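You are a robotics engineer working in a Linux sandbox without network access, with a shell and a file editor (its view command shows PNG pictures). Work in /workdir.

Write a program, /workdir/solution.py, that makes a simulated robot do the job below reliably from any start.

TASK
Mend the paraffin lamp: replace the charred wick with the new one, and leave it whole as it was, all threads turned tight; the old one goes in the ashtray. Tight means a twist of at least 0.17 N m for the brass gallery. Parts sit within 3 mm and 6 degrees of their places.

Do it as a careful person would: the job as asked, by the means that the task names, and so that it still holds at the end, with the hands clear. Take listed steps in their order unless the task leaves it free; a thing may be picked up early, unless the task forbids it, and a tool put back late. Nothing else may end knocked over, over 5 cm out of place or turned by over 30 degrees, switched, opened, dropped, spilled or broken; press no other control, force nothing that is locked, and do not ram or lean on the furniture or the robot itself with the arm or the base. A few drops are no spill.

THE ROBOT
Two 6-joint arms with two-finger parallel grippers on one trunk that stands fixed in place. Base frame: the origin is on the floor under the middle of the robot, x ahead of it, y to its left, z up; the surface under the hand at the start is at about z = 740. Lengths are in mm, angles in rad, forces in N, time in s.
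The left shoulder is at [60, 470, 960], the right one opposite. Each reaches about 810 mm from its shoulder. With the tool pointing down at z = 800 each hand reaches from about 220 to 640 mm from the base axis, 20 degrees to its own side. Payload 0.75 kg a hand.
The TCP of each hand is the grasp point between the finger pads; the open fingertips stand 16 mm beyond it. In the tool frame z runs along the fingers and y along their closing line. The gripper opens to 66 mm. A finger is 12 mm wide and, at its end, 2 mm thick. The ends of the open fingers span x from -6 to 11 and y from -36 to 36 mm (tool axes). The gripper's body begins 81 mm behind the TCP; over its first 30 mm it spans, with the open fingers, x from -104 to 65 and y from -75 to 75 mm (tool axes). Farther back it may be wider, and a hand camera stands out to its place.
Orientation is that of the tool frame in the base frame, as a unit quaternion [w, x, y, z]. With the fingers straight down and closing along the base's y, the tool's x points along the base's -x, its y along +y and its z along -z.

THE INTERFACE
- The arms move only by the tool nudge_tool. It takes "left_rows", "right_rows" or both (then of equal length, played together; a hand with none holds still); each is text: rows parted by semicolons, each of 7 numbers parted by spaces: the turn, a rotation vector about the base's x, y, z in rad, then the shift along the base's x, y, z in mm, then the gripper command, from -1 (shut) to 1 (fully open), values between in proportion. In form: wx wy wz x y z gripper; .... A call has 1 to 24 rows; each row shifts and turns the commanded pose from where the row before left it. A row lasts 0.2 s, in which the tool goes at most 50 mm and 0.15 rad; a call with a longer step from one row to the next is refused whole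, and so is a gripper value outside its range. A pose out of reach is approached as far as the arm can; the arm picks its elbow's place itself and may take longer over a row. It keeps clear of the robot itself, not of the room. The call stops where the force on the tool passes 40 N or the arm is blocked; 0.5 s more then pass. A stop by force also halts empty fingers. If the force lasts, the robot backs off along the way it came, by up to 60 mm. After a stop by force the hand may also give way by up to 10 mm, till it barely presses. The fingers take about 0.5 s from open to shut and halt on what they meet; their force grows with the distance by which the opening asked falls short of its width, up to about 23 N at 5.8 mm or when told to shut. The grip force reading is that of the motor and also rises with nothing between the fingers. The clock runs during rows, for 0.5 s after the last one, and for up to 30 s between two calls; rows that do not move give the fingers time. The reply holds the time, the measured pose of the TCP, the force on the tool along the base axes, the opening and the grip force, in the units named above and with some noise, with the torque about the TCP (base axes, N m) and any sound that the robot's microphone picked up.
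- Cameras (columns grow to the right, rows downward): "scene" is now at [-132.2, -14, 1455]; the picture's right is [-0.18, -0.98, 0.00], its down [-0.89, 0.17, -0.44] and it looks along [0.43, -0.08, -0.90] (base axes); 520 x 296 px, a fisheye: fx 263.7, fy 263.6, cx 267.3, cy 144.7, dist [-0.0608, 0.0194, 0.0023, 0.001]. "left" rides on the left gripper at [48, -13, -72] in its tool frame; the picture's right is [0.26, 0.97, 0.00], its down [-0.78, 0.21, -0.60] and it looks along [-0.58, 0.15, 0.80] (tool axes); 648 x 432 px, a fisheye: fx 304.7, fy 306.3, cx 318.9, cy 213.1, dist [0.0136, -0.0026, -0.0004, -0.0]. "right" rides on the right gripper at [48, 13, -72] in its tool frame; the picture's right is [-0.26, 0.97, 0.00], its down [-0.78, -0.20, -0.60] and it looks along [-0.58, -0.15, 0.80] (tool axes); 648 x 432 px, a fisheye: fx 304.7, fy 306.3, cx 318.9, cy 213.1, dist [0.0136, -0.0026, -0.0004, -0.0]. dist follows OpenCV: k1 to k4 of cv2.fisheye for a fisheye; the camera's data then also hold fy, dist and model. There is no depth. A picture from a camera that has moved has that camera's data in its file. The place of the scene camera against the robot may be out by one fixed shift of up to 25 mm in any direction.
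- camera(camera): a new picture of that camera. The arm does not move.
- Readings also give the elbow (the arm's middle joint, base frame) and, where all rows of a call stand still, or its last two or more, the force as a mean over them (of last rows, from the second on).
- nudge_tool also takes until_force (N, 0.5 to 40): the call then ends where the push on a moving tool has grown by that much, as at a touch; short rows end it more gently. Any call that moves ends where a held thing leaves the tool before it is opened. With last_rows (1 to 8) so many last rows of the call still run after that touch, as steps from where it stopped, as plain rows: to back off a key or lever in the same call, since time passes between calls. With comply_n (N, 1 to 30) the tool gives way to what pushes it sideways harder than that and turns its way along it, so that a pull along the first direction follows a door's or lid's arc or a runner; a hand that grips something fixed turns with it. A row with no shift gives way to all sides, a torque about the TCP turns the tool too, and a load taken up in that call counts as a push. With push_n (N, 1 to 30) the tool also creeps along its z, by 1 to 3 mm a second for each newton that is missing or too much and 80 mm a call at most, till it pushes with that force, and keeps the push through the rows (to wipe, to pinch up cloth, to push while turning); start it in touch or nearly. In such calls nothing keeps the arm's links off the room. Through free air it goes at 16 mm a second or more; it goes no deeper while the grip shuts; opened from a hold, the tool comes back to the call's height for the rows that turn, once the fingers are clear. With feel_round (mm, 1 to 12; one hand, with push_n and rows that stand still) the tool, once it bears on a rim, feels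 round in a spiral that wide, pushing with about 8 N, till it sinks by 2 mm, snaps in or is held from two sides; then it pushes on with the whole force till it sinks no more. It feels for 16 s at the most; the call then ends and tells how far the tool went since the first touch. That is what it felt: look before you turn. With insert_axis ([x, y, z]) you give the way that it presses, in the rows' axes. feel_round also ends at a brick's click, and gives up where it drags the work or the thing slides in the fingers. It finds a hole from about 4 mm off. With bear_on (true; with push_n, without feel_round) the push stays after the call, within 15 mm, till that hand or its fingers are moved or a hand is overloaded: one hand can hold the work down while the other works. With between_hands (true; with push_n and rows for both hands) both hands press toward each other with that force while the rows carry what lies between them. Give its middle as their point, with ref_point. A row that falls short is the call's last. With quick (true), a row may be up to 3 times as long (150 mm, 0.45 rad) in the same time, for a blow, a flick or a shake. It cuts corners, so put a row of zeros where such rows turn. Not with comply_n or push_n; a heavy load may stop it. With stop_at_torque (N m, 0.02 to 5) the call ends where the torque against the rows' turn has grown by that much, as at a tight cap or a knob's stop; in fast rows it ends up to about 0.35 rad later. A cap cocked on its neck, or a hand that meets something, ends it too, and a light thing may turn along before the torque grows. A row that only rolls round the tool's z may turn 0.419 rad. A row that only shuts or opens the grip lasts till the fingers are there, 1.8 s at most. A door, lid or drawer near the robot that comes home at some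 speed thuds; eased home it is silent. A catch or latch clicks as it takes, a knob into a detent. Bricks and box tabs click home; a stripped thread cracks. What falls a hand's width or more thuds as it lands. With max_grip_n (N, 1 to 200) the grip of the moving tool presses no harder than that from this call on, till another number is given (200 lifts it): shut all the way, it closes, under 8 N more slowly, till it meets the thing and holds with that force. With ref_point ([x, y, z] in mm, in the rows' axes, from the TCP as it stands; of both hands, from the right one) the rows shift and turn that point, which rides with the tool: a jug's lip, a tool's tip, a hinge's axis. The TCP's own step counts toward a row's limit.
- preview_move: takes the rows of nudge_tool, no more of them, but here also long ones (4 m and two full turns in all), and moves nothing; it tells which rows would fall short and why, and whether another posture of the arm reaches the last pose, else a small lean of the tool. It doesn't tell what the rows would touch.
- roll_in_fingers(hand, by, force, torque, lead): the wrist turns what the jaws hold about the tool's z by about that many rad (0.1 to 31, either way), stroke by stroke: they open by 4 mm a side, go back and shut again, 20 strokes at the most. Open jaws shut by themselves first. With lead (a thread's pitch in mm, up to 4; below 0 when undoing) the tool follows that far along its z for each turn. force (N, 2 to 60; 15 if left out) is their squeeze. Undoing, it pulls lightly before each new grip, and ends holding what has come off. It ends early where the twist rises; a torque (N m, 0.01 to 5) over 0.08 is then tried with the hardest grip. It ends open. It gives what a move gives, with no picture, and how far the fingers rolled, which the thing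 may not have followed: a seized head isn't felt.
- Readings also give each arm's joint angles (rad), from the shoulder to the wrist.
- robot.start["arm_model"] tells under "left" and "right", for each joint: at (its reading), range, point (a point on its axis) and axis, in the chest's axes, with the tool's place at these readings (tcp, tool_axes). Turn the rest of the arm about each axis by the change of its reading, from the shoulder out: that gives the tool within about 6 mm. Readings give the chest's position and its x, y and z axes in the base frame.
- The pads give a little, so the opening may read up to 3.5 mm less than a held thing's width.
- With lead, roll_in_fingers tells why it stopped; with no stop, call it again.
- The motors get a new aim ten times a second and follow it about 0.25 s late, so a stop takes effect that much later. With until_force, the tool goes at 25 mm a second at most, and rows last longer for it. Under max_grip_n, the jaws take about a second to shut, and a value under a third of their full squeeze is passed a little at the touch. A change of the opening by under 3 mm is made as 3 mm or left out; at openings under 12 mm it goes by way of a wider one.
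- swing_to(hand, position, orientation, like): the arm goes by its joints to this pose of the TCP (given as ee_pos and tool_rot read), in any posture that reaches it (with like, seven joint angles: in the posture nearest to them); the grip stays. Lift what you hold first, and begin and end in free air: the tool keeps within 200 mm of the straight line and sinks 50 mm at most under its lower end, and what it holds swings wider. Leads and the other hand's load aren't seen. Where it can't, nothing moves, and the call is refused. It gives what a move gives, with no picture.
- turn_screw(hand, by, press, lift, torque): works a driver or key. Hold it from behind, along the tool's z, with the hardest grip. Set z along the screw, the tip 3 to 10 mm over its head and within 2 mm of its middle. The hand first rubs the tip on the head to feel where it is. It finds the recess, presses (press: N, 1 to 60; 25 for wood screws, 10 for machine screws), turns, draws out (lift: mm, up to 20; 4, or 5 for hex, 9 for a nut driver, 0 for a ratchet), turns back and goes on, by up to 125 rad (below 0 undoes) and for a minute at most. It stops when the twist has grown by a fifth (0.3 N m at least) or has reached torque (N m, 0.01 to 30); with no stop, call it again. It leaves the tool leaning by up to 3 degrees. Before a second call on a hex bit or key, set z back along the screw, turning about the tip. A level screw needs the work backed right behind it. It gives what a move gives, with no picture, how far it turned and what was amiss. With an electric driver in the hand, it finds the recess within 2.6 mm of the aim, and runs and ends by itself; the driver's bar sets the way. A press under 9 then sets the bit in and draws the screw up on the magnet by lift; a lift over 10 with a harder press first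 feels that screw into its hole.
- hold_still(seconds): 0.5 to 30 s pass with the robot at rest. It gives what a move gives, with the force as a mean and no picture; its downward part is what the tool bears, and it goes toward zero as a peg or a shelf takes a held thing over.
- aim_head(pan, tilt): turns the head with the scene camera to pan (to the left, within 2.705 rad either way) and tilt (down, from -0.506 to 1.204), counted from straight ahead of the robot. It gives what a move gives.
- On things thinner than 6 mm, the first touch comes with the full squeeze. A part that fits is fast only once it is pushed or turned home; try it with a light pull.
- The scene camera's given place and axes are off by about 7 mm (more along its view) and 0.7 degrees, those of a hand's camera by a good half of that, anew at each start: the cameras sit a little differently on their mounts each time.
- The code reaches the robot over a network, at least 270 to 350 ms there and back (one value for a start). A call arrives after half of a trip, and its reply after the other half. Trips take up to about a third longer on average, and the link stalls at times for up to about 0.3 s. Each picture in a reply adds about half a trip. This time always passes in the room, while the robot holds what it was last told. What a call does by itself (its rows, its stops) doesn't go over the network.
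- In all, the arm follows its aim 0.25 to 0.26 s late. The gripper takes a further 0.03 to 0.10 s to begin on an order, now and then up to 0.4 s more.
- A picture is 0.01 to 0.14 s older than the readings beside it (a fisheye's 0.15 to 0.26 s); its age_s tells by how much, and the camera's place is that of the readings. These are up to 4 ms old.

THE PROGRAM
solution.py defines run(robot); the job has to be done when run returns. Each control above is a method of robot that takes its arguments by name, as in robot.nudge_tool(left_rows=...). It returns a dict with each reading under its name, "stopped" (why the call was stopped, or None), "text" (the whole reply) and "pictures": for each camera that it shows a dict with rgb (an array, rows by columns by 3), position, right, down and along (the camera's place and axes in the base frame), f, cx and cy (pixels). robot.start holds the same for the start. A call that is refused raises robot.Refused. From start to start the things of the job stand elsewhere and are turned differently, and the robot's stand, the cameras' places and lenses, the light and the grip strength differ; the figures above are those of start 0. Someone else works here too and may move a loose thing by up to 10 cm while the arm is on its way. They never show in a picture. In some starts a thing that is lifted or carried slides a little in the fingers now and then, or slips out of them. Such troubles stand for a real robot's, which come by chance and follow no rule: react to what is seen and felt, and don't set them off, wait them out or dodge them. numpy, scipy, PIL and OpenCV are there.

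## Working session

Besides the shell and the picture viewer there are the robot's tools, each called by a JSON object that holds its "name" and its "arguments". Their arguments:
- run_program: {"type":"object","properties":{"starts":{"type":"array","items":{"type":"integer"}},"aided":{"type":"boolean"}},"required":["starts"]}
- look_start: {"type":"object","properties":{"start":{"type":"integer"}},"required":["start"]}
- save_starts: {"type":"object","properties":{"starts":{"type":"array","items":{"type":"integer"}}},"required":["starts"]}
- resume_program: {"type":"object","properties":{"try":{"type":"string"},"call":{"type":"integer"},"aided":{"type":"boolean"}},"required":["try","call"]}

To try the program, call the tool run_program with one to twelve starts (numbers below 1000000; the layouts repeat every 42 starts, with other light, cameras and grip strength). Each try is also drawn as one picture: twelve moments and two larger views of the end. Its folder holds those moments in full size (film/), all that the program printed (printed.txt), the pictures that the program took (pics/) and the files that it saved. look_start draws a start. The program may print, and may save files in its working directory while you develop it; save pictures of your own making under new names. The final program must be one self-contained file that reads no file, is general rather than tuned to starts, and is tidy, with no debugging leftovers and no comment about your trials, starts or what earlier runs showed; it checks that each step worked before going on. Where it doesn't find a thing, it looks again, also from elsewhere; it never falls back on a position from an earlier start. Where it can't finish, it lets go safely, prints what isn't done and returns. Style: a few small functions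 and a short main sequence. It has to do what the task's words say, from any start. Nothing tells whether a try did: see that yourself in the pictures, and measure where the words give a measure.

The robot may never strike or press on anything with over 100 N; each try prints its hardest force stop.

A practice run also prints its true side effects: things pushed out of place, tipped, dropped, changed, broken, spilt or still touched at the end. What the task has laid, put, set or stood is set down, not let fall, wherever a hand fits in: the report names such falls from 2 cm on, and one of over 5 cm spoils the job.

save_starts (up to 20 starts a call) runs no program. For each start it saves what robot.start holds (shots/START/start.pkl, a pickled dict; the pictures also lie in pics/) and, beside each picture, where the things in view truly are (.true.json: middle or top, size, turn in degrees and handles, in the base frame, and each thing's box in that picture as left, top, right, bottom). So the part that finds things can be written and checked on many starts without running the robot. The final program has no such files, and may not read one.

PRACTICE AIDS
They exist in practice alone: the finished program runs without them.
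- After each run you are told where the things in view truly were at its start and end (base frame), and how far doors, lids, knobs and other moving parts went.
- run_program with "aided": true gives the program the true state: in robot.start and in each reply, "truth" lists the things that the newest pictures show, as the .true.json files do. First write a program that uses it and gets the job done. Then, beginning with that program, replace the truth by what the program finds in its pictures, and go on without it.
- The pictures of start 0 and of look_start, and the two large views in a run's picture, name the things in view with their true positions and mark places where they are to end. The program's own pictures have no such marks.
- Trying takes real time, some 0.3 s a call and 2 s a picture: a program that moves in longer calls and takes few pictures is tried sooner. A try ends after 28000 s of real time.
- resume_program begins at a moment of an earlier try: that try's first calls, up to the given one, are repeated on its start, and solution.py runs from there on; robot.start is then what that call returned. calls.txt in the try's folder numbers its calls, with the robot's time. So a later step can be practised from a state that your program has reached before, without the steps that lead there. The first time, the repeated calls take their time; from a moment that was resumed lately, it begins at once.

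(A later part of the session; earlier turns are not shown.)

View /workdir/v/a.png

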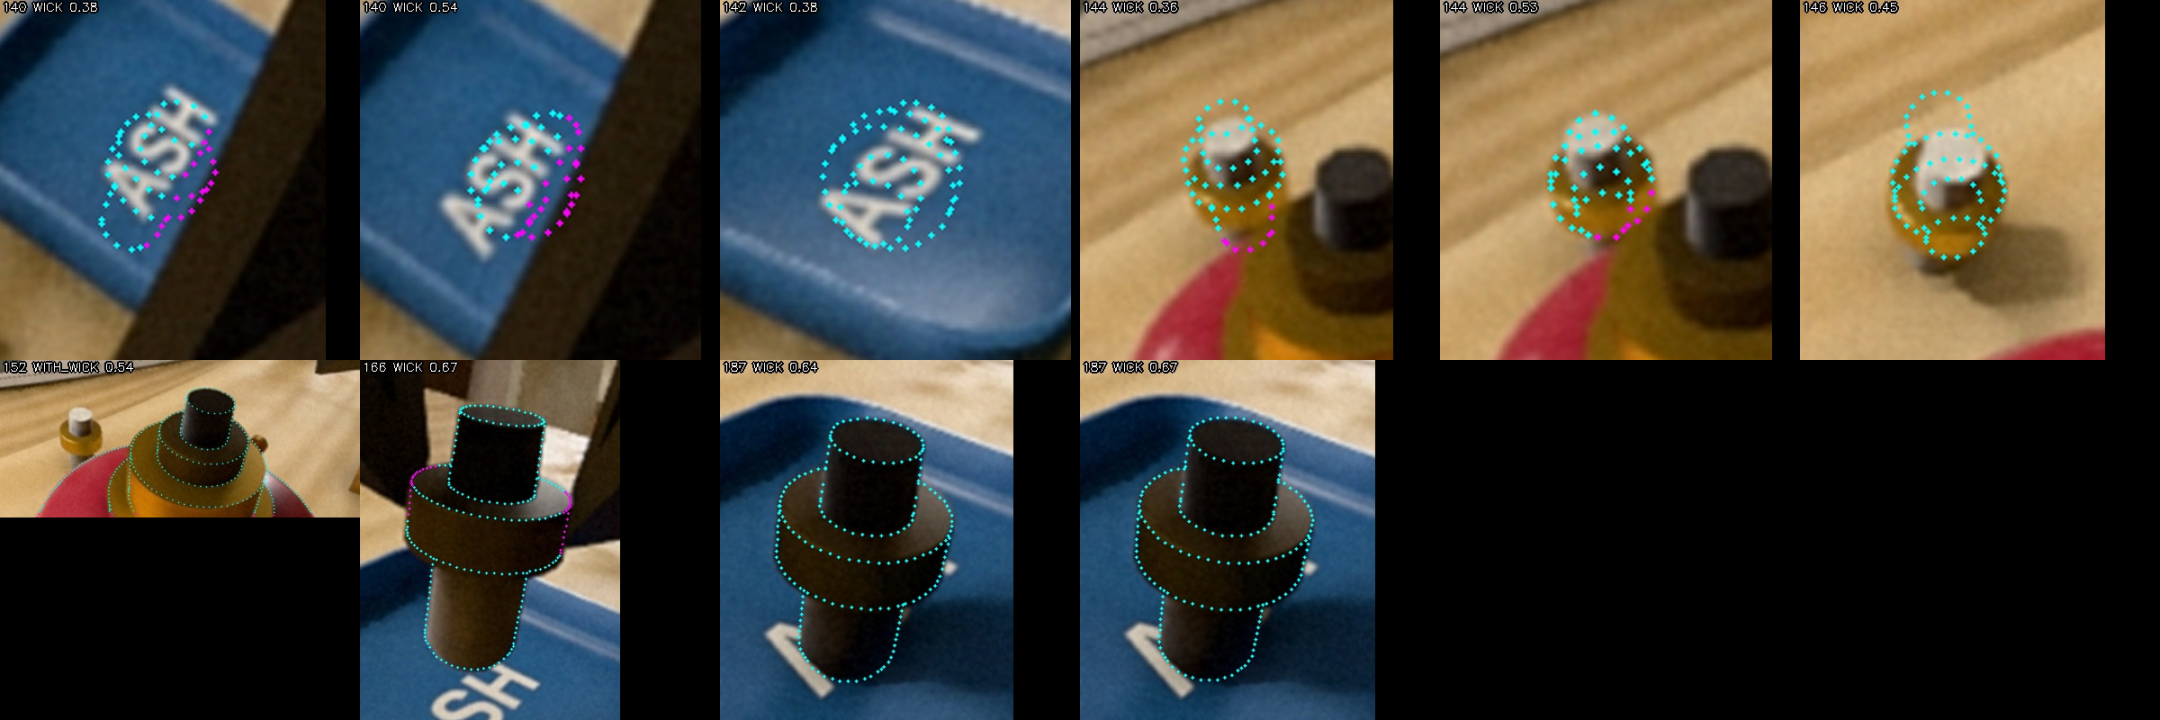

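```bash
cd /workdir && wc -l src/*.py dev.py && cat src/e_job.py
```

```text
  199 src/a_geo.py
  211 src/b_see.py
   31 src/c_parts.py
  360 src/d_hand.py
  598 src/e_job.py
  108 dev.py
 1507 total
# ---------------------------------------------------------------- the bench

BOARD_SIZE = np.array([(-170, -400), (130, 400)])       # its corners, from the lamp
POSTS = [(x + dx, y + dy, 0) for x, y in ((-60, -150), (80, -340))      # these make up the two square
         for dx, dy in product((-10, 10), repeat=2)]                    # blocks that are fixed on it
LEAFLET = 165                                           # how far behind the lamp it stands, leaning back
DECK = np.array([185, 843])                             # the robot's own deck ends at this x and z
BESIDE = (-100, 90, 0)                                  # from the lamp, where there is room to work
MIDDLE = np.array([340, 0, BOARD])                      # where both hands reach well


class Part:
    """A part of the lamp.  seat: its height in the lamp; whole: the lamp's shape with it on top;
    grasp: how high on it the fingertips go; width: their opening there; leans: how far the hand
    may lean, the best first; lying: its tilt when it has fallen over; spot: where it waits, from
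    the lamp; place: where it was last known to be, unless it is held."""

    def __init__(self, name, shape, seat, whole, grasp, width, leans, lying, spot=None):
        self.name, self.shape, self.seat, self.whole = name, shape, seat, whole
        self.grasp, self.width, self.leans, self.lying, self.spot = grasp, width, leans, lying, spot
        self.over, self.wide = shape.height - grasp + 25, shape.radius > 40
        self.opening = 42 if shape is WICK else OPEN
        self.place = None

    def holds(self):
        """Its poses in the tool frame, the best first.  In an upright hand it lies on the wrist's axis."""
        leans, tilt = self.leans, tilt_of(self.place)
        if tilt > 5:
            leans = sorted(range(-115, 116, 10), key=lambda lean: abs(abs(lean) - tilt / 2) + 25 * (lean < 0))
        return [inv(aim((depth if lean else -TIP[0], 0, self.grasp + abs(depth)), lean, 0))
                for lean, depth in zip(leans, 5 * np.sin(np.radians(leans)))]

    def top(self):
        return self.shape.span(self.place)[1]

    def middle(self):
        return self.place @ pose((0, 0, self.shape.height / 2))

    def heap(self):
        """A stand-in for the part as it lies, that can be pinched from any side."""
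        low, high = self.shape.span(self.place)
        radius = norm(self.shape.profile[:, :2] - (0, self.shape.height / 2), axis=1).max()
        heap = Part(self.name, cylinder(radius, high - low), self.seat, None, 6, None, (5, 15, 25, 35, 45), 0)
        heap.place, heap.opening = pose((*self.middle()[:2, 3], low)), 2 * radius + 10
        return heap


class Bench:
    """Where things are.  site: where the lamp stood at first; stack: the parts that are on it."""

    def __init__(self):
        self.old_wick, self.new_wick = (Part(name, WICK, 71, WITH_WICK, 23.5, 23, (15, 25, 5, 35, 45), 76)
                                        for name in ("charred wick", "new wick"))
        self.gallery = Part("gallery", GALLERY, 76.2, WITH_GALLERY, 20, 50.3, (0, 8), 90, (-95, 185, 0))
        self.covers = [Part("cone", CONE, 92, WITH_CONE, 7, 31, (5, 15, 25), 102, (55, 165, 0)),
                       self.gallery,
                       Part("chimney", CHIMNEY, 99, WITH_GALLERY, 88, 32, (10, 20, 30), 97.5, (70, 335, 0)),
                       Part("shade", SHADE, 135.5, LAMP, 46.2, 46.2, (15, 25), 125, (-90, 325, 0))]
        self.stack, self.screwed = [self.old_wick, *self.covers], True
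        self.lamp = self.site = self.ashtray = None

    def set_lamp(self, place):
        self.lamp = upright(place)
        for part in self.stack:
            part.place = raised(self.lamp, part.seat)

    def parts(self):
        return [part for part in (self.old_wick, self.new_wick, *self.covers) if part.place is not None]

    def things(self):
        """Shape and place of all that is on the board."""
        return [(FONT, self.lamp), *((POST, pose(self.site + post)) for post in POSTS),
                *((ASHTRAY, pose(point)) for point in [self.ashtray] if point is not None),
                *((part.shape, part.place) for part in self.parts())]

    def whole(self):
        """The lamp's shape as it is now."""
        return self.stack[-1].whole if self.stack else FONT

    def over_lamp(self):
        return raised(self.lamp, 12 + max([FONT.height] + [part.seat + part.shape.height for part in self.stack]))

    def level(self):
        """The height at which the hand passes over everything."""
        return 25 + max(shape.span(place)[1] for shape, place in self.things())

    def on_lamp(self, part):
        return apart(part.place, self.lamp) < 40

    def on_board(self, points, margin=0):
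        low, high = self.site[:2] + BOARD_SIZE + np.outer((1, -1), (margin, margin))
        return ((points[:, :2] > low) & (points[:, :2] < high)).all(1)

    def others(self, part):
        """The things that are not this part, nor what it belongs in."""
        return [(shape, place) for shape, place in self.things()
                if place is not part.place and not (shape is ASHTRAY and part is self.old_wick)]

    def vacant(self, points, part):
        """Those of the points at which the part may be, each put on the board or the table."""
        for shape, place in self.others(part):
            points = points[norm(points[:, :2] - place[:2, 3], axis=1) > shape.radius + 3]
        return np.c_[points[:, :2], np.where(self.on_board(points), BOARD, TABLE)][self.on_board(points, -70)]

    def is_clear(self, points, margin, but=None):
        """Whether the points keep off all things by this margin, but for those at one place."""
        for shape, place in self.things():
            tops, radii = shape.pillars(place)
            off = points[:, None] - tops
            within = (norm(off[..., :2], axis=2) < radii + margin) & (off[..., 2] < margin)
            if within.any() and (but is None or shape is POST or apart(place, but) > 25):
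                return False
        if (points[:, ::2] < DECK + min(margin, 20)).all(1).any():
            return False
        return ((points - self.site) @ (1, 0, -0.3)).max() < LEAFLET - min(margin, 10)

    def bare_spots(self, part, near):
        """The points on the board that have room for the part and the fingers, the nearest first."""
        spots = sorted(near + grid(500, 20), key=lambda spot: norm(spot - near))
        return (spot for spot in spots if self.on_board(spot[None], part.shape.radius + 10)
                and self.is_clear(spot[None], part.shape.radius + 40))

    def stances(self, hand, part, holds, place, rise=10, spare=0):
        """The tool poses, and their holds, that have the part at this place, the best first."""
        floor, bearing = min(BOARD, part.shape.span(place)[0]), hand.bearing(place[:3, 3])
        choices = product(np.arange(-31, 32) / 10, range(len(holds)), (10, 5, 1))
        for turn, k, margin in sorted(choices, key=lambda c: abs(c[0]) + c[1] / 2 + 16 / c[2]):
            tool = place @ pose(turn=(0, 0, bearing + turn)) @ inv(holds[k])
            if abs(tool[2, 1]) < 0.1 and tool[2, 2] < -0.55 and hand.reaches(tool, rise, spare):
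                points = carry(tool, hull(part.opening))
                if points[:, 2].min() > floor + 2 + margin / 4 and self.is_clear(points, margin, place):
                    yield tool, holds[k]


# ---------------------------------------------------------------- the job

SHUT = 0.0
STROKE = 2.5                # the wrist rolls this far either way
PITCH = 2.0                 # of the gallery's thread
TIGHT = 0.17                # N m beyond what it takes to run the gallery along its thread
THREAD = 4.0                # how high over its seat the gallery rests before it is screwed on


class Job(Bench):
    """The steps of the work.  One hand does them; the other helps out where that one can't reach."""

    def __init__(self, robot):
        super().__init__()
        self.robot, self.hand, self.other = robot, Hand(robot, "left"), Hand(robot, "right")

    def get_ready(self):
        for hand in (self.other, self.hand):
            hand.anchor()
        rest(self.other)
        for _ in range(3):
            try:
                rest(self.hand)
                self.set_lamp(calibrate(self.hand, LAMP, find_lamp(self.robot)))
                self.site = self.lamp[:3, 3]
                return
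            except Trouble as trouble:
                print(trouble)
        raise Trouble("the lamp can't be made out")

    # ------------------------------------------------------------ finding the way

    def stance(self, part, holds, place, rise=10):
        for found in self.stances(self.hand, part, holds, place, rise):
            return found
        raise OutOfReach(f"the {self.hand.side} hand can't get at {place[:3, 3].round()}")

    def ashtray_floor(self):
        """A place in the ashtray, somewhat nearer than its middle."""
        bearing = self.hand.bearing(self.ashtray)
        return pose(self.ashtray + (-24 * np.cos(bearing), -24 * np.sin(bearing), 4))

    def grasps_for_goal(self, part):
        """The tool poses and holds to take the part with that also get it to where it belongs."""
        goal = self.ashtray_floor() if part is self.old_wick else raised(self.lamp, part.seat)
        rise = 55 if part is self.old_wick else (self.over_lamp() - goal)[2, 3] + 10
        for spare in (18, 0):
            holds = [hold for hold in part.holds() if any(self.stances(self.hand, part, [hold], goal, rise, spare))]
            yield from self.stances(self.hand, part, holds, part.place, part.over)

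    def grasp(self, part):
        holds = part.holds()[:1 if part is self.gallery and self.screwed else None]
        if part is self.old_wick or part not in self.stack:
            for found in self.grasps_for_goal(part):
                return found
        return self.stance(part, holds, part.place, part.over)

    def setting(self, place):
        """The tool pose that has the load at this place."""
        return self.stance(self.hand.load, [self.hand.hold], place)[0]

    def holds_awkwardly(self):
        """Whether the load would block the camera, can't be set upright or needs too straight a wrist."""
        across, _, along = self.hand.hold[:3, 2]
        return across > 0.25 or along > -0.55 or self.hand.posture(self.setting(self.over_lamp()))[1] < 0.4

    def bare_place(self, near):
        """A place to set the load down at: standing if the hold allows that, else with its top
        toward the arm, from where it can be taken anew."""
        hand, part = self.hand, self.hand.load
        for tilt, spot in product((0, part.lying), self.bare_spots(part, near)):
            for turn in (2.4, -2.4, 1.6, -1.6) if tilt else (0,):
                place = part.shape.laid(spot, tilt, hand.bearing(spot) + turn)
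                if any(self.stances(hand, part, [hand.hold], place, part.over + 30)):
                    return place
        raise Trouble(f"there is no room for the {part.name}")

    def travel(self, target, within=5.0):
        target = self.hand.drawn_in(target)
        if self.hand.miss(target) > 20:
            self.hand.fly(target, self.level())
        self.hand.settle(target, within)

    # ------------------------------------------------------------ looking

    def look_at(self, point, height):
        """A view of the point from this far over it, or from as much higher as is safe."""
        target = self.hand.outlook(point, 0.4 * height, height)
        while not self.is_clear(carry(target, hull(OPEN)), 35):
            height += 10
            target = self.hand.outlook(point, 0.4 * height, height)
        self.travel(target, within=15)
        return self.hand.look()

    def survey(self, near):
        """Views of the board, and the points they are of: first round the near one, then all over."""
        for point in (*(np.array([near[0], near[1] + y, BOARD]) for y in (0, 100, -100)),
                      *(self.site + (-30, y, 0) for y in (-100, -250, 50, 250))):
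            yield self.look_at(point, 170), point

    def find_ashtray(self, near):
        for view, point in self.survey(near):
            if (found := find_blue(view, point, 200)) is not None:
                self.ashtray = found
                return
        raise Grave("the ashtray isn't to be found")

    def find_on_board(self, part, near):
        """Look over the board for the part; where it seems to lie on its side, look closely."""
        for view, point in self.survey(near):
            for shape, place in self.others(part):
                view.ignore(shape, place)
            points = self.vacant(point + grid(260, 2.2), part)
            if (fit := scan(view, part.shape, points)).sure:
                return upright(fit.place)
            if (fit := scan(view, part.shape, points, part.lying)).sure or fit.support > 0.3:
                point = carry(fit.place, (0, 0, part.shape.height / 2))
                points = self.vacant(point + grid(part.shape.height / 2, 1.5), part)
                if len(points) and (fit := scan(self.look_at(point, 75), part.shape, points, part.lying)).sure:
                    return fit.place
        raise Grave(f"the {part.name} isn't to be found")

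    def seek_on_lamp(self, view, part):
        """How a part that is loose on the lamp sits there, or None."""
        view.screens.append((self.whole(), self.lamp))
        return seek_askew(view, part.shape, raised(self.lamp, part.seat), scope=3, sink=3)

    def find_again(self, part):
        """Find a part that isn't where it should be: askew on the lamp, or somewhere on the board."""
        place = None
        if self.on_lamp(part):
            place = self.seek_on_lamp(self.look_at(self.lamp[:3, 3] + (0, 0, part.seat), part.shape.height + 50), part)
        part.place = self.find_on_board(part, part.place[:3, 3]) if place is None else place

    def sight_lamp(self, view):
        """Find the lamp by its whole shape, or else by its topmost part; failing that, from afar."""
        marks = [(self.whole(), 0), *((part.shape, part.seat) for part in self.stack[-1:])]
        for afar in (False, True):
            view = self.look_at(self.lamp[:3, 3], 330) if afar else view
            for shape, seat in marks:
                if (place := seek(view, shape, raised(self.lamp, seat))) is not None:
                    return self.set_lamp(raised(place, -seat))
        raise Trouble("the lamp isn't to be seen where it stood")

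    def sight_part(self, part):
        """Look for the part from here, and then from elsewhere."""
        view = self.hand.look()
        if part in self.stack:
            return self.sight_lamp(view)
        if self.on_lamp(part):
            place = self.seek_on_lamp(view, part)
        elif tilt_of(part.place) > 5:
            place = seek_askew(view, part.shape, part.place)
        elif (place := seek(view, part.shape, part.place)) is not None:
            place = upright(place) if len(self.vacant(place[None, :3, 3], part)) else None
        if place is None:
            return self.find_again(part)
        part.place = place

    def sight_load(self):
        """Measure how the load lies in the fingers; gives the view, with the load blocking it."""
        hand, part, view = self.hand, self.hand.load, self.hand.look()
        for scope in (1, 3):
            pivots = [hand.tool @ pose(TIP, (0, angle, 0)) @ pose(-TIP) @ hand.hold
                      for angle in np.radians(np.arange(-8 * scope, 8 * scope + 1, 2))]
            shifts = np.array([*product(np.arange(-4 * scope, 4.1 * scope, 0.8), [0], range(-5, 8 + 4 * scope))])
            fit = search([view], part.shape, pivots, shifts @ hand.tool[:3, :3].T, spread(3, 3, 3), 2.5)[0]
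            if fit.sure:
                position, up = (inv(hand.tool) @ fit.place)[:3, [3, 2]].T
                along = np.cross((0, 1, 0), up)
                hand.hold = frame(position, [along, np.cross(up, along), up])
                view.screens += [(part.shape, fit.place)] * (not part.shape.glass)
                return view
        raise Trouble(f"the {part.name} isn't to be seen in the fingers")

    # ------------------------------------------------------------ taking and letting go

    def hover(self, part, tool, gap=18):
        """The tool pose, raised so that the fingertips are this far over the part."""
        return raised(tool, part.top() + gap - carry(tool, TIP)[2])

    def shut_on(self, part):
        self.hand.set_grip(SHUT)
        if abs(self.hand.opening - part.width) > 4:
            raise Trouble(f"the fingers missed the {part.name}")

    def straddle(self, part):
        """Bring the open fingers down on either side of the part; gives how they will hold it."""
        grasp, hold = self.grasp(part)
        if part is self.gallery and self.hand.adrift:       # its thread needs a true axis to roll about
            self.hand.rise(self.level() + 25)
            self.hand.anchor()
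        self.travel(self.hover(part, grasp))
        if self.hand.lower(grasp, fine=part is self.gallery) > 3:
            raise Trouble(f"the fingers met something on their way to the {part.name}")
        return hold

    def take(self, part):
        hand = self.hand
        if hand.load:
            return
        hand.grip = part.opening
        for _ in range(6):
            before = part.place
            self.travel(self.hover(part, self.grasp(part)[0], 18 + 15 * part.wide))
            self.sight_part(part)
            if apart(part.place, before) < 6:
                break
        hold = self.straddle(part)
        self.shut_on(part)
        if part is self.gallery and self.screwed:
            self.unscrew(hold)
        self.stack = [other for other in self.stack if other is not part]
        level = self.over_lamp()[2, 3] if self.on_lamp(part) else BOARD + 30
        hand.load, hand.hold, part.place = part, hold, None
        hand.rise(level, speed=40)
        if not hand.holds_on():
            raise Trouble(f"the {part.name} didn't come up with the fingers")

    def let_go(self, part, place):
        """Open and rise; gives how the part is seen to sit at the place, or None."""
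        self.hand.load, part.place = None, place
        self.hand.set_grip(part.opening)
        self.hand.glide(self.hover(part, self.hand.tool, 25), speed=60)
        return seek_askew(self.hand.look(), part.shape, place)

    def set_down(self, place):
        hand, part = self.hand, self.hand.load
        if not -10 < hand.lower(self.setting(place), beyond=12) < 11:
            raise Trouble(f"the {part.name} didn't come down on level ground")
        place = pose(hand.foot(hand.tool) - place[:3, 3]) @ place
        seen = self.let_go(part, place)
        if seen is None or tilt_of(inv(place) @ seen) > 8:
            raise Trouble(f"the {part.name} doesn't stay as it was put")
        part.place = pose((seen - place)[:3, 3]) @ place

    def park(self, near):
        place = self.bare_place(near)
        self.travel(self.setting(raised(place, 25)))
        with suppress(Trouble):
            self.sight_load()
        self.travel(self.setting(raised(place, 25)), within=8)
        self.set_down(place)

    def unload(self, near):
        """Set the load down by feel alone; gives its place."""
        place = self.bare_place(near)
        self.travel(self.setting(raised(place, 30)))
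        self.hand.lower(self.setting(place), beyond=15)
        self.hand.load = None
        self.hand.set_grip(OPEN)
        return place

    def peek(self):
        """See from the side that the lamp's top is still where it was last measured."""
        top, hold = pose((*self.stack[-1].place[:2, 3], self.lamp[2, 3])), self.hand.hold
        over = raised(self.setting(self.over_lamp()), 13)
        self.travel(over @ hold @ pose((-100, 185, 0)) @ inv(hold), within=15)
        self.sight_lamp(self.sight_load())
        if norm((self.lamp - top)[:3, 3]) < 6:
            self.set_lamp(top)

    def leave(self, part, seat):
        """Let go of a part of the lamp, and see that it sits true at this height."""
        goal = raised(self.lamp, seat)
        place = self.let_go(part, goal)
        if place is None or tilt_of(place) > 5 or norm((place - goal)[:3, 3]) > 5:
            raise Trouble(f"the {part.name} doesn't sit right")
        part.place = pose(carry(place, (0, 0, part.shape.height)) - (0, 0, part.shape.height))

    # ------------------------------------------------------------ the gallery's thread

    def regrip(self, angle):
        self.hand.set_grip(OPEN)
        self.hand.roll(angle)
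        self.shut_on(self.gallery)

    def comes_off(self, hold):
        """Lift the gallery a little, and look whether the font stays behind."""
        hand, start = self.hand, self.hand.tool
        hand.glide(raised(start, 12), speed=20)
        hand.load, hand.hold = self.gallery, hold
        with suppress(Trouble):
            font = seek(self.sight_load(), WITH_CONE, self.lamp)
            if font is not None and hand.foot(hand.tool)[2] - font[2, 3] > self.gallery.seat + 8:
                return True
        hand.load = None
        hand.lower(start)
        return False

    def unscrew(self, hold):
        hand = self.hand
        hand.roll(hand.joints[5] + 0.35, pace=0.06, lead=PITCH)
        for strokes in (3, 1, 1):
            for _ in range(strokes):
                hand.roll(STROKE, pace=0.3, lead=PITCH)
                self.regrip(-STROKE)
            hand.roll(0, pace=0.3, lead=PITCH)
            if self.comes_off(hold):
                self.screwed = False
                return
        raise Trouble("the gallery doesn't come off its thread")

    def screw_on(self):
        """Turn step by step, till the twist has grown by TIGHT over that of the running thread, or
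        till it grows no more at the thread's end."""
        hand, twists, turned, grown, strained = self.hand, [], 0.0, np.zeros(2), 0
        self.screwed = True
        self.straddle(self.gallery)
        while grown.min() < TIGHT and strained < 5 and turned < 26:
            if hand.grip == OPEN or hand.joints[5] < 0.3 - STROKE:
                self.regrip(STROKE)
            step = 0.6 if turned < 10 else 0.3 if grown[-1] < 0.05 else 0.1
            hand.roll(hand.joints[5] - step, pace=0.21, lead=PITCH)
            twists.append(hand.twist())
            turned, grown = turned + step, twists[-2:] - np.median(twists)
            strained += turned > 11 and grown[-1] > 0.6 * TIGHT
        hand.set_grip(OPEN)
        hand.roll(0)
        _twists(turned, twists)
        if max(twists[-4:]) - np.median(twists) < 0.8 * TIGHT:
            raise Trouble("the gallery doesn't get tight")

    # ------------------------------------------------------------ the steps

    def take_off(self, part):
        if self.hand.load or self.on_lamp(part):
            self.take(part)
            self.park(self.site + part.spot)

    def throw_away(self, part):
        if self.ashtray is None:
            self.new_wick.place = self.find_on_board(self.new_wick, self.site + (-60, -100, 0))
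            self.find_ashtray(self.site + (-55, -220, 0))
        if not self.hand.load and apart(part.middle(), pose(self.ashtray)) < 45:
            return
        self.take(part)
        for _ in range(4):
            before = self.ashtray
            self.travel(self.setting(raised(self.ashtray_floor(), 45)))
            if (found := find_blue(self.sight_load(), before, 130)) is None:
                self.find_ashtray(before)
            else:
                self.ashtray = found
            if norm(self.ashtray - before) < 12:
                break
        self.travel(self.setting(raised(self.ashtray_floor(), 40)))
        self.set_down(self.ashtray_floor())

    def put_on(self, part):
        hand = self.hand
        self.take(part)
        if self.holds_awkwardly():
            self.park(self.site + BESIDE)
            self.take(part)
        if part.wide:
            self.peek()
        self.travel(self.setting(self.over_lamp()), within=4)
        for _ in range(4):
            view = self.sight_load()
            if not part.wide:
                self.sight_lamp(view)
            if hand.miss(self.setting(self.over_lamp())) < 5:
                break
            self.travel(self.setting(self.over_lamp()), within=4)
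        seat = part.seat + THREAD * (part is self.gallery)
        if hand.lower(self.setting(raised(self.lamp, seat)), beyond=4, fine=True) > 2.5:
            hand.feel_in(self.lamp[2, 3] + seat + 2.5)
        height = hand.foot(hand.tool)[2] - self.lamp[2, 3] - seat
        if height > 4 or not hand.holds_on():
            raise Trouble(f"the {part.name} stuck {height:.0f} mm over its seat")
        self.stack.append(part)
        self.leave(part, seat)
        if part is self.gallery:
            self.screw_on()
            self.leave(part, part.seat)

    # ------------------------------------------------------------ when a step fails

    def recover(self, part, afresh=False):
        """Get the hand clear, and find the part again if it isn't held; afresh: set it down if it is."""
        hand = self.hand
        if hand.load and not hand.holds_on():
            hand.load, part.place = None, hand.tool @ hand.hold
        if not hand.load:
            hand.set_grip(max(hand.grip, part.opening))
        hand.rise(self.level())
        if hand.load and afresh:
            part.place = self.unload(self.site + BESIDE)
            hand.rise(self.level())
        if not hand.load and not (part is self.gallery and self.screwed):
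            _mishap(self)
            self.stack = [other for other in self.stack if other is not part]
            self.find_again(part)

    def change_hands(self):
        rest(self.hand)
        self.hand, self.other = self.other, self.hand
        if not self.hand.calibrated:
            self.hand.shift((self.lamp - calibrate(self.hand, self.whole(), self.lamp))[:3, 3])

    def bring_out(self, part, heap):
        """Pinch a part that lies awkwardly as best one can, and lay it where there is more room."""
        hand = self.hand
        hand.grip = heap.opening
        hand.hold, hand.load = self.straddle(heap), heap
        hand.set_grip(SHUT)
        if hand.holds_on():
            part.place = self.unload(self.site + BESIDE)
        self.recover(part)

    def reach_otherwise(self, part):
        """Move the part to where it can be taken anew; failing that, go on with the other hand."""
        if self.hand.load:
            self.park(MIDDLE)
            if any(self.grasps_for_goal(part)):
                return
        elif tilt_of(part.place) > 60 and (heap := part.heap()).opening <= OPEN:
            with suppress(OutOfReach):
                return self.bring_out(part, heap)
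        self.change_hands()

    def attempt(self, step, part):
        """Do the step; after trouble, put things right and try again, but not after two grave ones."""
        troubles = []
        while len(troubles) < 10 and sum(isinstance(trouble, Grave) for trouble in troubles) < 2:
            try:
                if troubles and isinstance(troubles[-1], OutOfReach):
                    self.reach_otherwise(part)
                elif troubles:
                    self.recover(part, afresh=len(troubles) % 2 == 0)
                elif self.hand.side == "right":
                    self.change_hands()
                return step(part)
            except Trouble as trouble:
                print(trouble)
                troubles.append(trouble)
        raise troubles[-1]

    def withdraw(self):
        """Set down what is still held, and take the hand away."""
        hand = self.hand
        with suppress(Trouble, self.robot.Refused):
            if hand.holds_on():
                self.unload(np.r_[hand.foot(hand.tool)[:2], BOARD])
            hand.load = None
            hand.set_grip(OPEN)
            rest(hand)


def run(robot):
    job = Job(robot)
    steps = [*((job.take_off, part) for part in reversed(job.covers)), (job.throw_away, job.old_wick),
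             *((job.put_on, part) for part in (job.new_wick, *job.covers))]
    try:
        job.get_ready()
        while steps:
            job.attempt(*steps[0])
            steps.pop(0)
    except (Trouble, robot.Refused) as trouble:
        print(f"Stopped, as {trouble}.")
        for step, part in steps:
            print(f"Not done: {step.__name__.replace('_', ' ')} the {part.name}")
    job.withdraw()
```

```bash
cd /workdir && cat src/b_see.py src/c_parts.py
```

```text
# ---------------------------------------------------------------- seeing

def contrast(change, glass):
    """How strong an edge a change of tones is.  Glass shows by the yellow that it takes away."""
    return 3 * (-change[..., 2]).clip(0) if glass else norm(change, axis=-1)


class View:
    """A fisheye picture, the camera's pose, and the (shape, pose) pairs that block its sight."""

    def __init__(self, picture, camera=None, screens=()):
        axes = [picture[k] for k in ("right", "down", "along")]
        self.camera = frame(picture["position"], axes) if camera is None else camera
        self.screens = [(shape, place) for shape, place in screens if not shape.glass]
        self.focal = np.float32([picture["f"], picture["fy"]])
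        self.centre = np.float32([picture["cx"], picture["cy"]])
        self.lens = np.float32([*picture["dist"][::-1], 1])
        self.rgb = np.asarray(picture["rgb"], np.float32)
        red, green, blue = np.moveaxis(16 * np.sqrt(self.rgb + 4), -1, 0)
        tones = [(red + green + blue) / 3, red - green, (red + green - 2 * blue) / 1.7]
        self.tones = cv2.GaussianBlur(np.dstack(tones), (0, 0), 0.8)
        self.size, self.maps = np.array(self.rgb.shape[1::-1]), {}
        self.heeded = np.ones(self.rgb.shape[:2], np.uint8)

    def image(self, x, y, z):
        """The columns and rows of points in the camera's frame."""
        off = np.sqrt(x * x + y * y) + 1e-9
        angle = np.arctan2(off, z)
        scale = angle * np.polyval(self.lens, angle * angle) / off
        return x * scale * self.focal[0] + self.centre[0], y * scale * self.focal[1] + self.centre[1]

    def project(self, points):
        return np.stack(self.image(*carry(inv(self.camera), points).T), -1)

    def index(self, columns, rows):
        """Where these pixels are in an array of the picture."""
        return tuple(np.clip(v + 0.5, 0, n - 1).astype(int) for v, n in zip((rows, columns), self.rgb.shape))

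    def ignore(self, shape, place):
        """Pay no heed to the pixels that show this."""
        pixels = self.project(self.outline(shape, place, 3.0)[0]).astype(np.int32)
        if len(pixels):
            cv2.fillConvexPoly(self.heeded, cv2.convexHull(pixels), 0)
            cv2.polylines(self.heeded, [cv2.convexHull(pixels)], True, 0, 7)

    def shows(self, points):
        """Which points lie in the heeded part of the picture, and behind no screen."""
        pixels = self.project(points)
        seen = ((pixels > 4) & (pixels < self.size - 5)).all(1) & (self.heeded[self.index(*pixels.T)] > 0)
        seen &= norm(pixels - self.centre, axis=1) < 1.08 * self.focal[0]
        for shape, place in self.screens:
            seen &= ~shape.hides(carry(inv(place), points), (inv(place) @ self.camera)[:3, 3])
        return seen

    def outline(self, shape, place, pixel_pitch):
        """The shape's outline in the base frame: its points, and each a little farther on."""
        eye = (inv(place) @ self.camera)[:3, 3]
        distance = norm(eye - (0, 0, shape.height / 2))
        points, ways = shape.outline(eye, pixel_pitch * distance / self.focal[0])
        return carry(place, points), carry(place, points + 0.1 * ways)

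    def normals(self, points, onward):
        pixels = self.project(points)
        way = self.project(onward) - pixels
        return pixels, way[..., ::-1] * (1, -1) / (norm(way, axis=-1, keepdims=True) + 1e-12)

    def edges(self, pixels, normals, window, glass):
        """Offset along the normal and strength of the likeliest edge at each pixel."""
        offsets = np.arange(-2 * window - 1.5, 2 * window + 1.6, 0.5)
        lines = pixels[:, None] + normals[:, None] * offsets[:, None]
        aside = (normals[:, ::-1] * (1, -1))[:, None]
        tones = sum(cv2.remap(self.tones, (lines + k * aside).astype(np.float32), None,
                              cv2.INTER_LINEAR, borderMode=cv2.BORDER_REPLICATE)
                    for k in (-1.2, 0, 1.2)) / 3
        slope = contrast(tones[:, 2:] - tones[:, :-2], glass)
        low, middle, high = slope[:, :-2], slope[:, 1:-1], slope[:, 2:]
        merit = ((middle >= low) & (middle > high)) * np.sqrt(middle)
        merit *= np.exp(-0.5 * (offsets[2:-2] / window) ** 2)
        best = np.arange(len(pixels)), merit.argmax(1)
        shift = 0.25 * (low - high)[best] / np.minimum((low - 2 * middle + high)[best], -1e-6)
        found = merit[best] > 0
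        return offsets[2:-2][best[1]] + found * shift, found * middle[best]

    def edge_maps(self, blur, glass):
        """How much of an edge there is near each pixel, for directions 22.5 degrees apart."""
        if (blur, glass) not in self.maps:
            gx, gy = (cv2.Sobel(self.tones, -1, *d, scale=1 / 8) for d in ((1, 0), (0, 1)))
            angles = np.arange(16 if glass else 8, dtype=np.float32) * np.float32(np.pi / 8)
            slopes = np.array([contrast(gx * np.cos(a) + gy * np.sin(a), glass) for a in angles])
            slopes = (slopes - np.maximum(np.roll(slopes, 4, 0), np.roll(slopes, -4, 0))).clip(0)
            self.maps[blur, glass] = np.array([
                cv2.GaussianBlur(m, (0, 0), blur) - 0.7 * cv2.blur(m, (int(5 * blur) * 2 + 9,) * 2)
                for m in self.heeded * slopes / (slopes + 5)])
        return self.maps[blur, glass]

    def rate(self, shape, place, shifts, blur):
        """How near to edges the shape's outline lies, at each of these small shifts of its place."""
        maps, (points, onward) = self.edge_maps(blur, shape.glass), self.outline(shape, place, 4.0)
        seen = self.shows(points)
        normals = self.normals(points[seen], onward[seen])[1]
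        turns = np.round(np.arctan2(normals[:, 1], normals[:, 0]) * 8 / np.pi).astype(int) % len(maps)
        points, shifts = np.float32(carry(inv(self.camera), points[seen])), np.float32(shifts @ self.camera[:3, :3])
        sums = [maps[(turns, *self.index(*self.image(*map(np.add.outer, some.T, points.T))))].sum(1)
                for some in np.array_split(shifts, 1 + len(shifts) // 150)]
        return np.concatenate(sums) / max(seen.sum(), 0.7 * len(seen), 1)

    def paleness(self, shape, place):
        """The share of the outline that has less yellow within it than there is round about."""
        points, onward = self.outline(shape, place, 3.0)
        pixels, normals = (values[self.shows(points)] for values in self.normals(points, onward))
        normals *= self.focal[0] / norm((place - self.camera)[:3, 3])
        within, about = (np.divide(*self.tones[self.index(*(pixels + mm * normals).T)].T[::-2]) for mm in (8, -4))
        return np.mean(within < 0.8 * np.median(about))

    def colours(self, points):
        return self.rgb[self.index(*self.project(points).T)]


class Fit:
    """A shape's pose fitted to the edges in one or more views, from a guess with a covariance.
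    support is the share of its visible outline that lies on edges; sure: more than chance gives."""

    def __init__(self, views, shape, guess, doubt, window=4.0):
        self.place, prior = guess, inv(doubt)
        for width in np.r_[np.geomspace(window, 1.0, 8), 1.0, 1.0]:
            rows = [self.measure(view, shape, width) for view in views]
            slopes, offsets, strengths = (np.concatenate(column) for column in zip(*rows))
            weights = np.clip(strengths / 8, 0, 1) ** 2 / (1 + (2 * offsets / width) ** 2) ** 2
            weights /= width ** 2
            self.information = slopes.T @ (slopes * weights[:, None])
            pull = slopes.T @ (weights * offsets) - prior @ step_between(guess, self.place)
            self.place = moved(self.place, np.linalg.solve(self.information + prior, pull))
        self.count = max(len(offsets), 40)
        hits = np.clip((strengths - 2) / 4, 0, 1) * np.exp(-(offsets / (1.4 if shape.glass else 0.9)) ** 2)
        if shape.glass:
            hits *= np.clip((50 - strengths) / 20, 0, 1)        # its edges are never strong
        self.support = hits.sum() / self.count
        self.sure = self.support > 0.28 + 1.6 / np.sqrt(self.count)
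        if shape.glass and tilt_of(self.place) > 60 and self.support > 0.25:      # then they are faint
            self.sure = self.count > 90 and views[0].paleness(shape, self.place) > 0.5

    def measure(self, view, shape, width):
        points, onward = view.outline(shape, self.place, 3.0)
        seen = view.shows(points)
        if not seen.any():
            return np.zeros((0, 6)), np.zeros(0), np.zeros(0)
        points = points[seen]
        pixels, normals = view.normals(points, onward[seen])
        slope = np.stack([((view.project(points + 0.01 * axis) - pixels) * normals).sum(1) / 0.01
                          for axis in np.eye(3)], 1)
        slopes = np.c_[slope, np.cross(points - self.place[:3, 3], slope)]
        return (slopes, *view.edges(pixels, normals, width, shape.glass))


def search(views, shape, guesses, shifts, doubt, blur=1.5, tries=3):
    """Fits from the likeliest of these shifts of the guesses, the best one first."""
    scores = np.zeros((len(guesses), len(shifts)))
    cells = np.unique(np.round(shifts[:, :2] / 40), axis=0, return_inverse=True)[1].ravel()
    for view, cell in product(views, range(cells.max() + 1)):
        near = shifts[cells == cell]
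        scores[:, cells == cell] += [view.rate(shape, pose(near.mean(0)) @ guess, near - near.mean(0), blur)
                                     for guess in guesses]
    fits = []
    spacing = 2.5 * blur * norm(guesses[0][:3, 3] - views[0].camera[:3, 3]) / views[0].focal[0]
    for _ in range(tries):
        k, best = np.unravel_index(scores.argmax(), scores.shape)
        fits.append(Fit(views, shape, pose(shifts[best]) @ guesses[k], doubt, 2 * blur))
        scores[k, norm(shifts - shifts[best], axis=1) < spacing] = -np.inf
    return sorted(fits, key=lambda fit: (fit.sure, fit.support), reverse=True)


def seek(view, shape, place, reach=140):
    """Where the shape stands, at about this place or else within reach of it, or None."""
    for shifts, blur in ((grid(8, 1.2, np.arange(-4, 5, 2)), 2), (grid(reach, 2.5), 2.5)):
        fit = search([view], shape, [place], shifts, spread(3, 2, 1), blur)[0]
        if fit.sure:
            return fit.place
    return None


def seek_askew(view, shape, place, scope=1, sink=9):
    """How the shape sits at about this place, where it may be cocked, or None.  scope widens the
    search; the shape can't be more than sink mm lower."""
    shifts = grid(6 + 3 * scope, 1 + scope / 4, np.arange(1 - sink, 7 + 7 * scope, 2))
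    cocked = [place @ pose(turn=turn) for turn in grid(0.25 * scope, 0.1)]
    fits = [fit for guesses, tilt in (([place], 1), (cocked, 2))
            for fit in search([view], shape, guesses, shifts, spread(3, 3, tilt), 2, 3 * scope)
            if fit.sure and fit.place[2, 3] > place[2, 3] - sink]
    return max(fits, key=lambda fit: fit.support).place if fits else None


def scan(view, shape, points, tilt=0):
    """The best fit of the shape at any of these points of the board, standing or lying at this tilt."""
    bearings = np.linspace(0, 2 * np.pi, int(0.6 * shape.height) if tilt else 1, endpoint=False)
    guesses = [shape.laid(points.mean(0), tilt, bearing) for bearing in bearings]
    doubt, tries = (spread(3, 2, 4), 30) if tilt else (spread(3, 2, 1), 8)
    return search([view], shape, guesses, points - points.mean(0), doubt, 2, tries)[0]


def find_blue(view, near, reach):
    """The middle of the blue ashtray, if it is to be seen within reach of near."""
    line = np.arange(-reach - 60, reach + 61, 3.0)
    points = np.stack(np.meshgrid(line, line, 12), -1).reshape(-1, 3) + near
    red, _, blue = view.colours(points).T
    votes = view.shows(points) * np.where(blue > 1.4 * red + 12, 1.0, -1.0)
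    disc = cv2.getStructuringElement(cv2.MORPH_ELLIPSE, (37, 37))
    scores = cv2.filter2D(votes.reshape(len(line), -1), -1, disc / disc.sum(),
                          borderType=cv2.BORDER_CONSTANT)
    return points[scores.argmax()] - (0, 0, 12) if scores.max() > 0.3 else None


# ---------------------------------------------------------------- the lamp's parts

WICK = Round((0, 0, 0), (6.6, 0, 0), (7.6, 2, 0), (7.7, 21, 1), (12.3, 21, 1), (12.4, 29.3, 1),
             (6.7, 29.5, 1), (6.4, 41, 1), (0, 41, 0))
CONE = Round((19.3, 0, 1), (19.3, 2.4, 1), (16.1, 2.4, 1), (16.2, 16.6, 0), (11.2, 27.1, 1),
             (8.1, 27.1, 1), (8.1, 20, 0), (0, 20, 0), (0, 0, 0))
GALLERY = Round((25.8, 0, 1), (25.8, 36.6, 1), (23.7, 36.6, 1), (23, 22.6, 1), (17.1, 22.8, 1),
                (18.5, 20.5, 0), (21.4, 19, 0), (21.3, 0, 1))
CHIMNEY = Round((0, 0, 0), (21.5, 0, 1), (21.5, 14, 0), (24, 23, 0), (27.4, 33, 0), (27.4, 40, 0),
                (23.2, 53, 0), (18.3, 64, 0), (17, 70.5, 0), (23, 70.5, 0), (23, 73.5, 1),
                (16.8, 73.5, -1), (16.7, 110.4, 1), (14.2, 110.4, -1), (14.2, 104, 0), (0, 104, 0),
                glass=True)
SHADE = Round((60, 0, 0), (59.3, 2.5, 1), (57.4, 7.2, 1), (50.7, 21.8, 0), (40.3, 31, 0),
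              (23.6, 43.7, 1), (23.6, 60.7, 1), (18.4, 60.7, 1), (18.4, 30, 0), (0, 30, 0),
              (0, 0, 0))
BOWL = [(0, 0, 0), (60, 0, 0), (60, 6, 0), (25, 14, 0), (35, 18, 0), (42, 22.3, 0), (48.6, 26.8, 0),
        (51.4, 30.6, 0), (54.2, 36.7, 0), (54.4, 45.5, 0), (51.6, 52, 0), (47.8, 58.6, 0),
        (43.5, 61.7, 0), (34.8, 65.4, 0), (25.6, 67.6, 1), (25.9, 75.4, 1)]
NECK = [*BOWL, (19.8, 75.4, 1), (19.8, 92, 1)]

# The lamp as it grows; the glass is left out.
FONT = Round(*NECK, (9.6, 92, 1), (8.5, 90, 0), (0, 70, 0))
WITH_WICK = Round(*NECK, *WICK.top(4, 71))
WITH_CONE = Round(*NECK[:-1], *CONE.top(1, 92)[:-1])
WITH_GALLERY = Round(*BOWL, *GALLERY.top(1, 76.2)[:2], (23.7, 100, 0), (0, 100, 0))
LAMP = Round(*BOWL, (25.8, 112.8, 0), (0.1, 112.8, 0), (0.1, 135.5, 0), *SHADE.top(0, 135.5)[:-1])

# What is only to be kept clear of.
ASHTRAY, POST = cylinder(53, 18), cylinder(12, 24)
```

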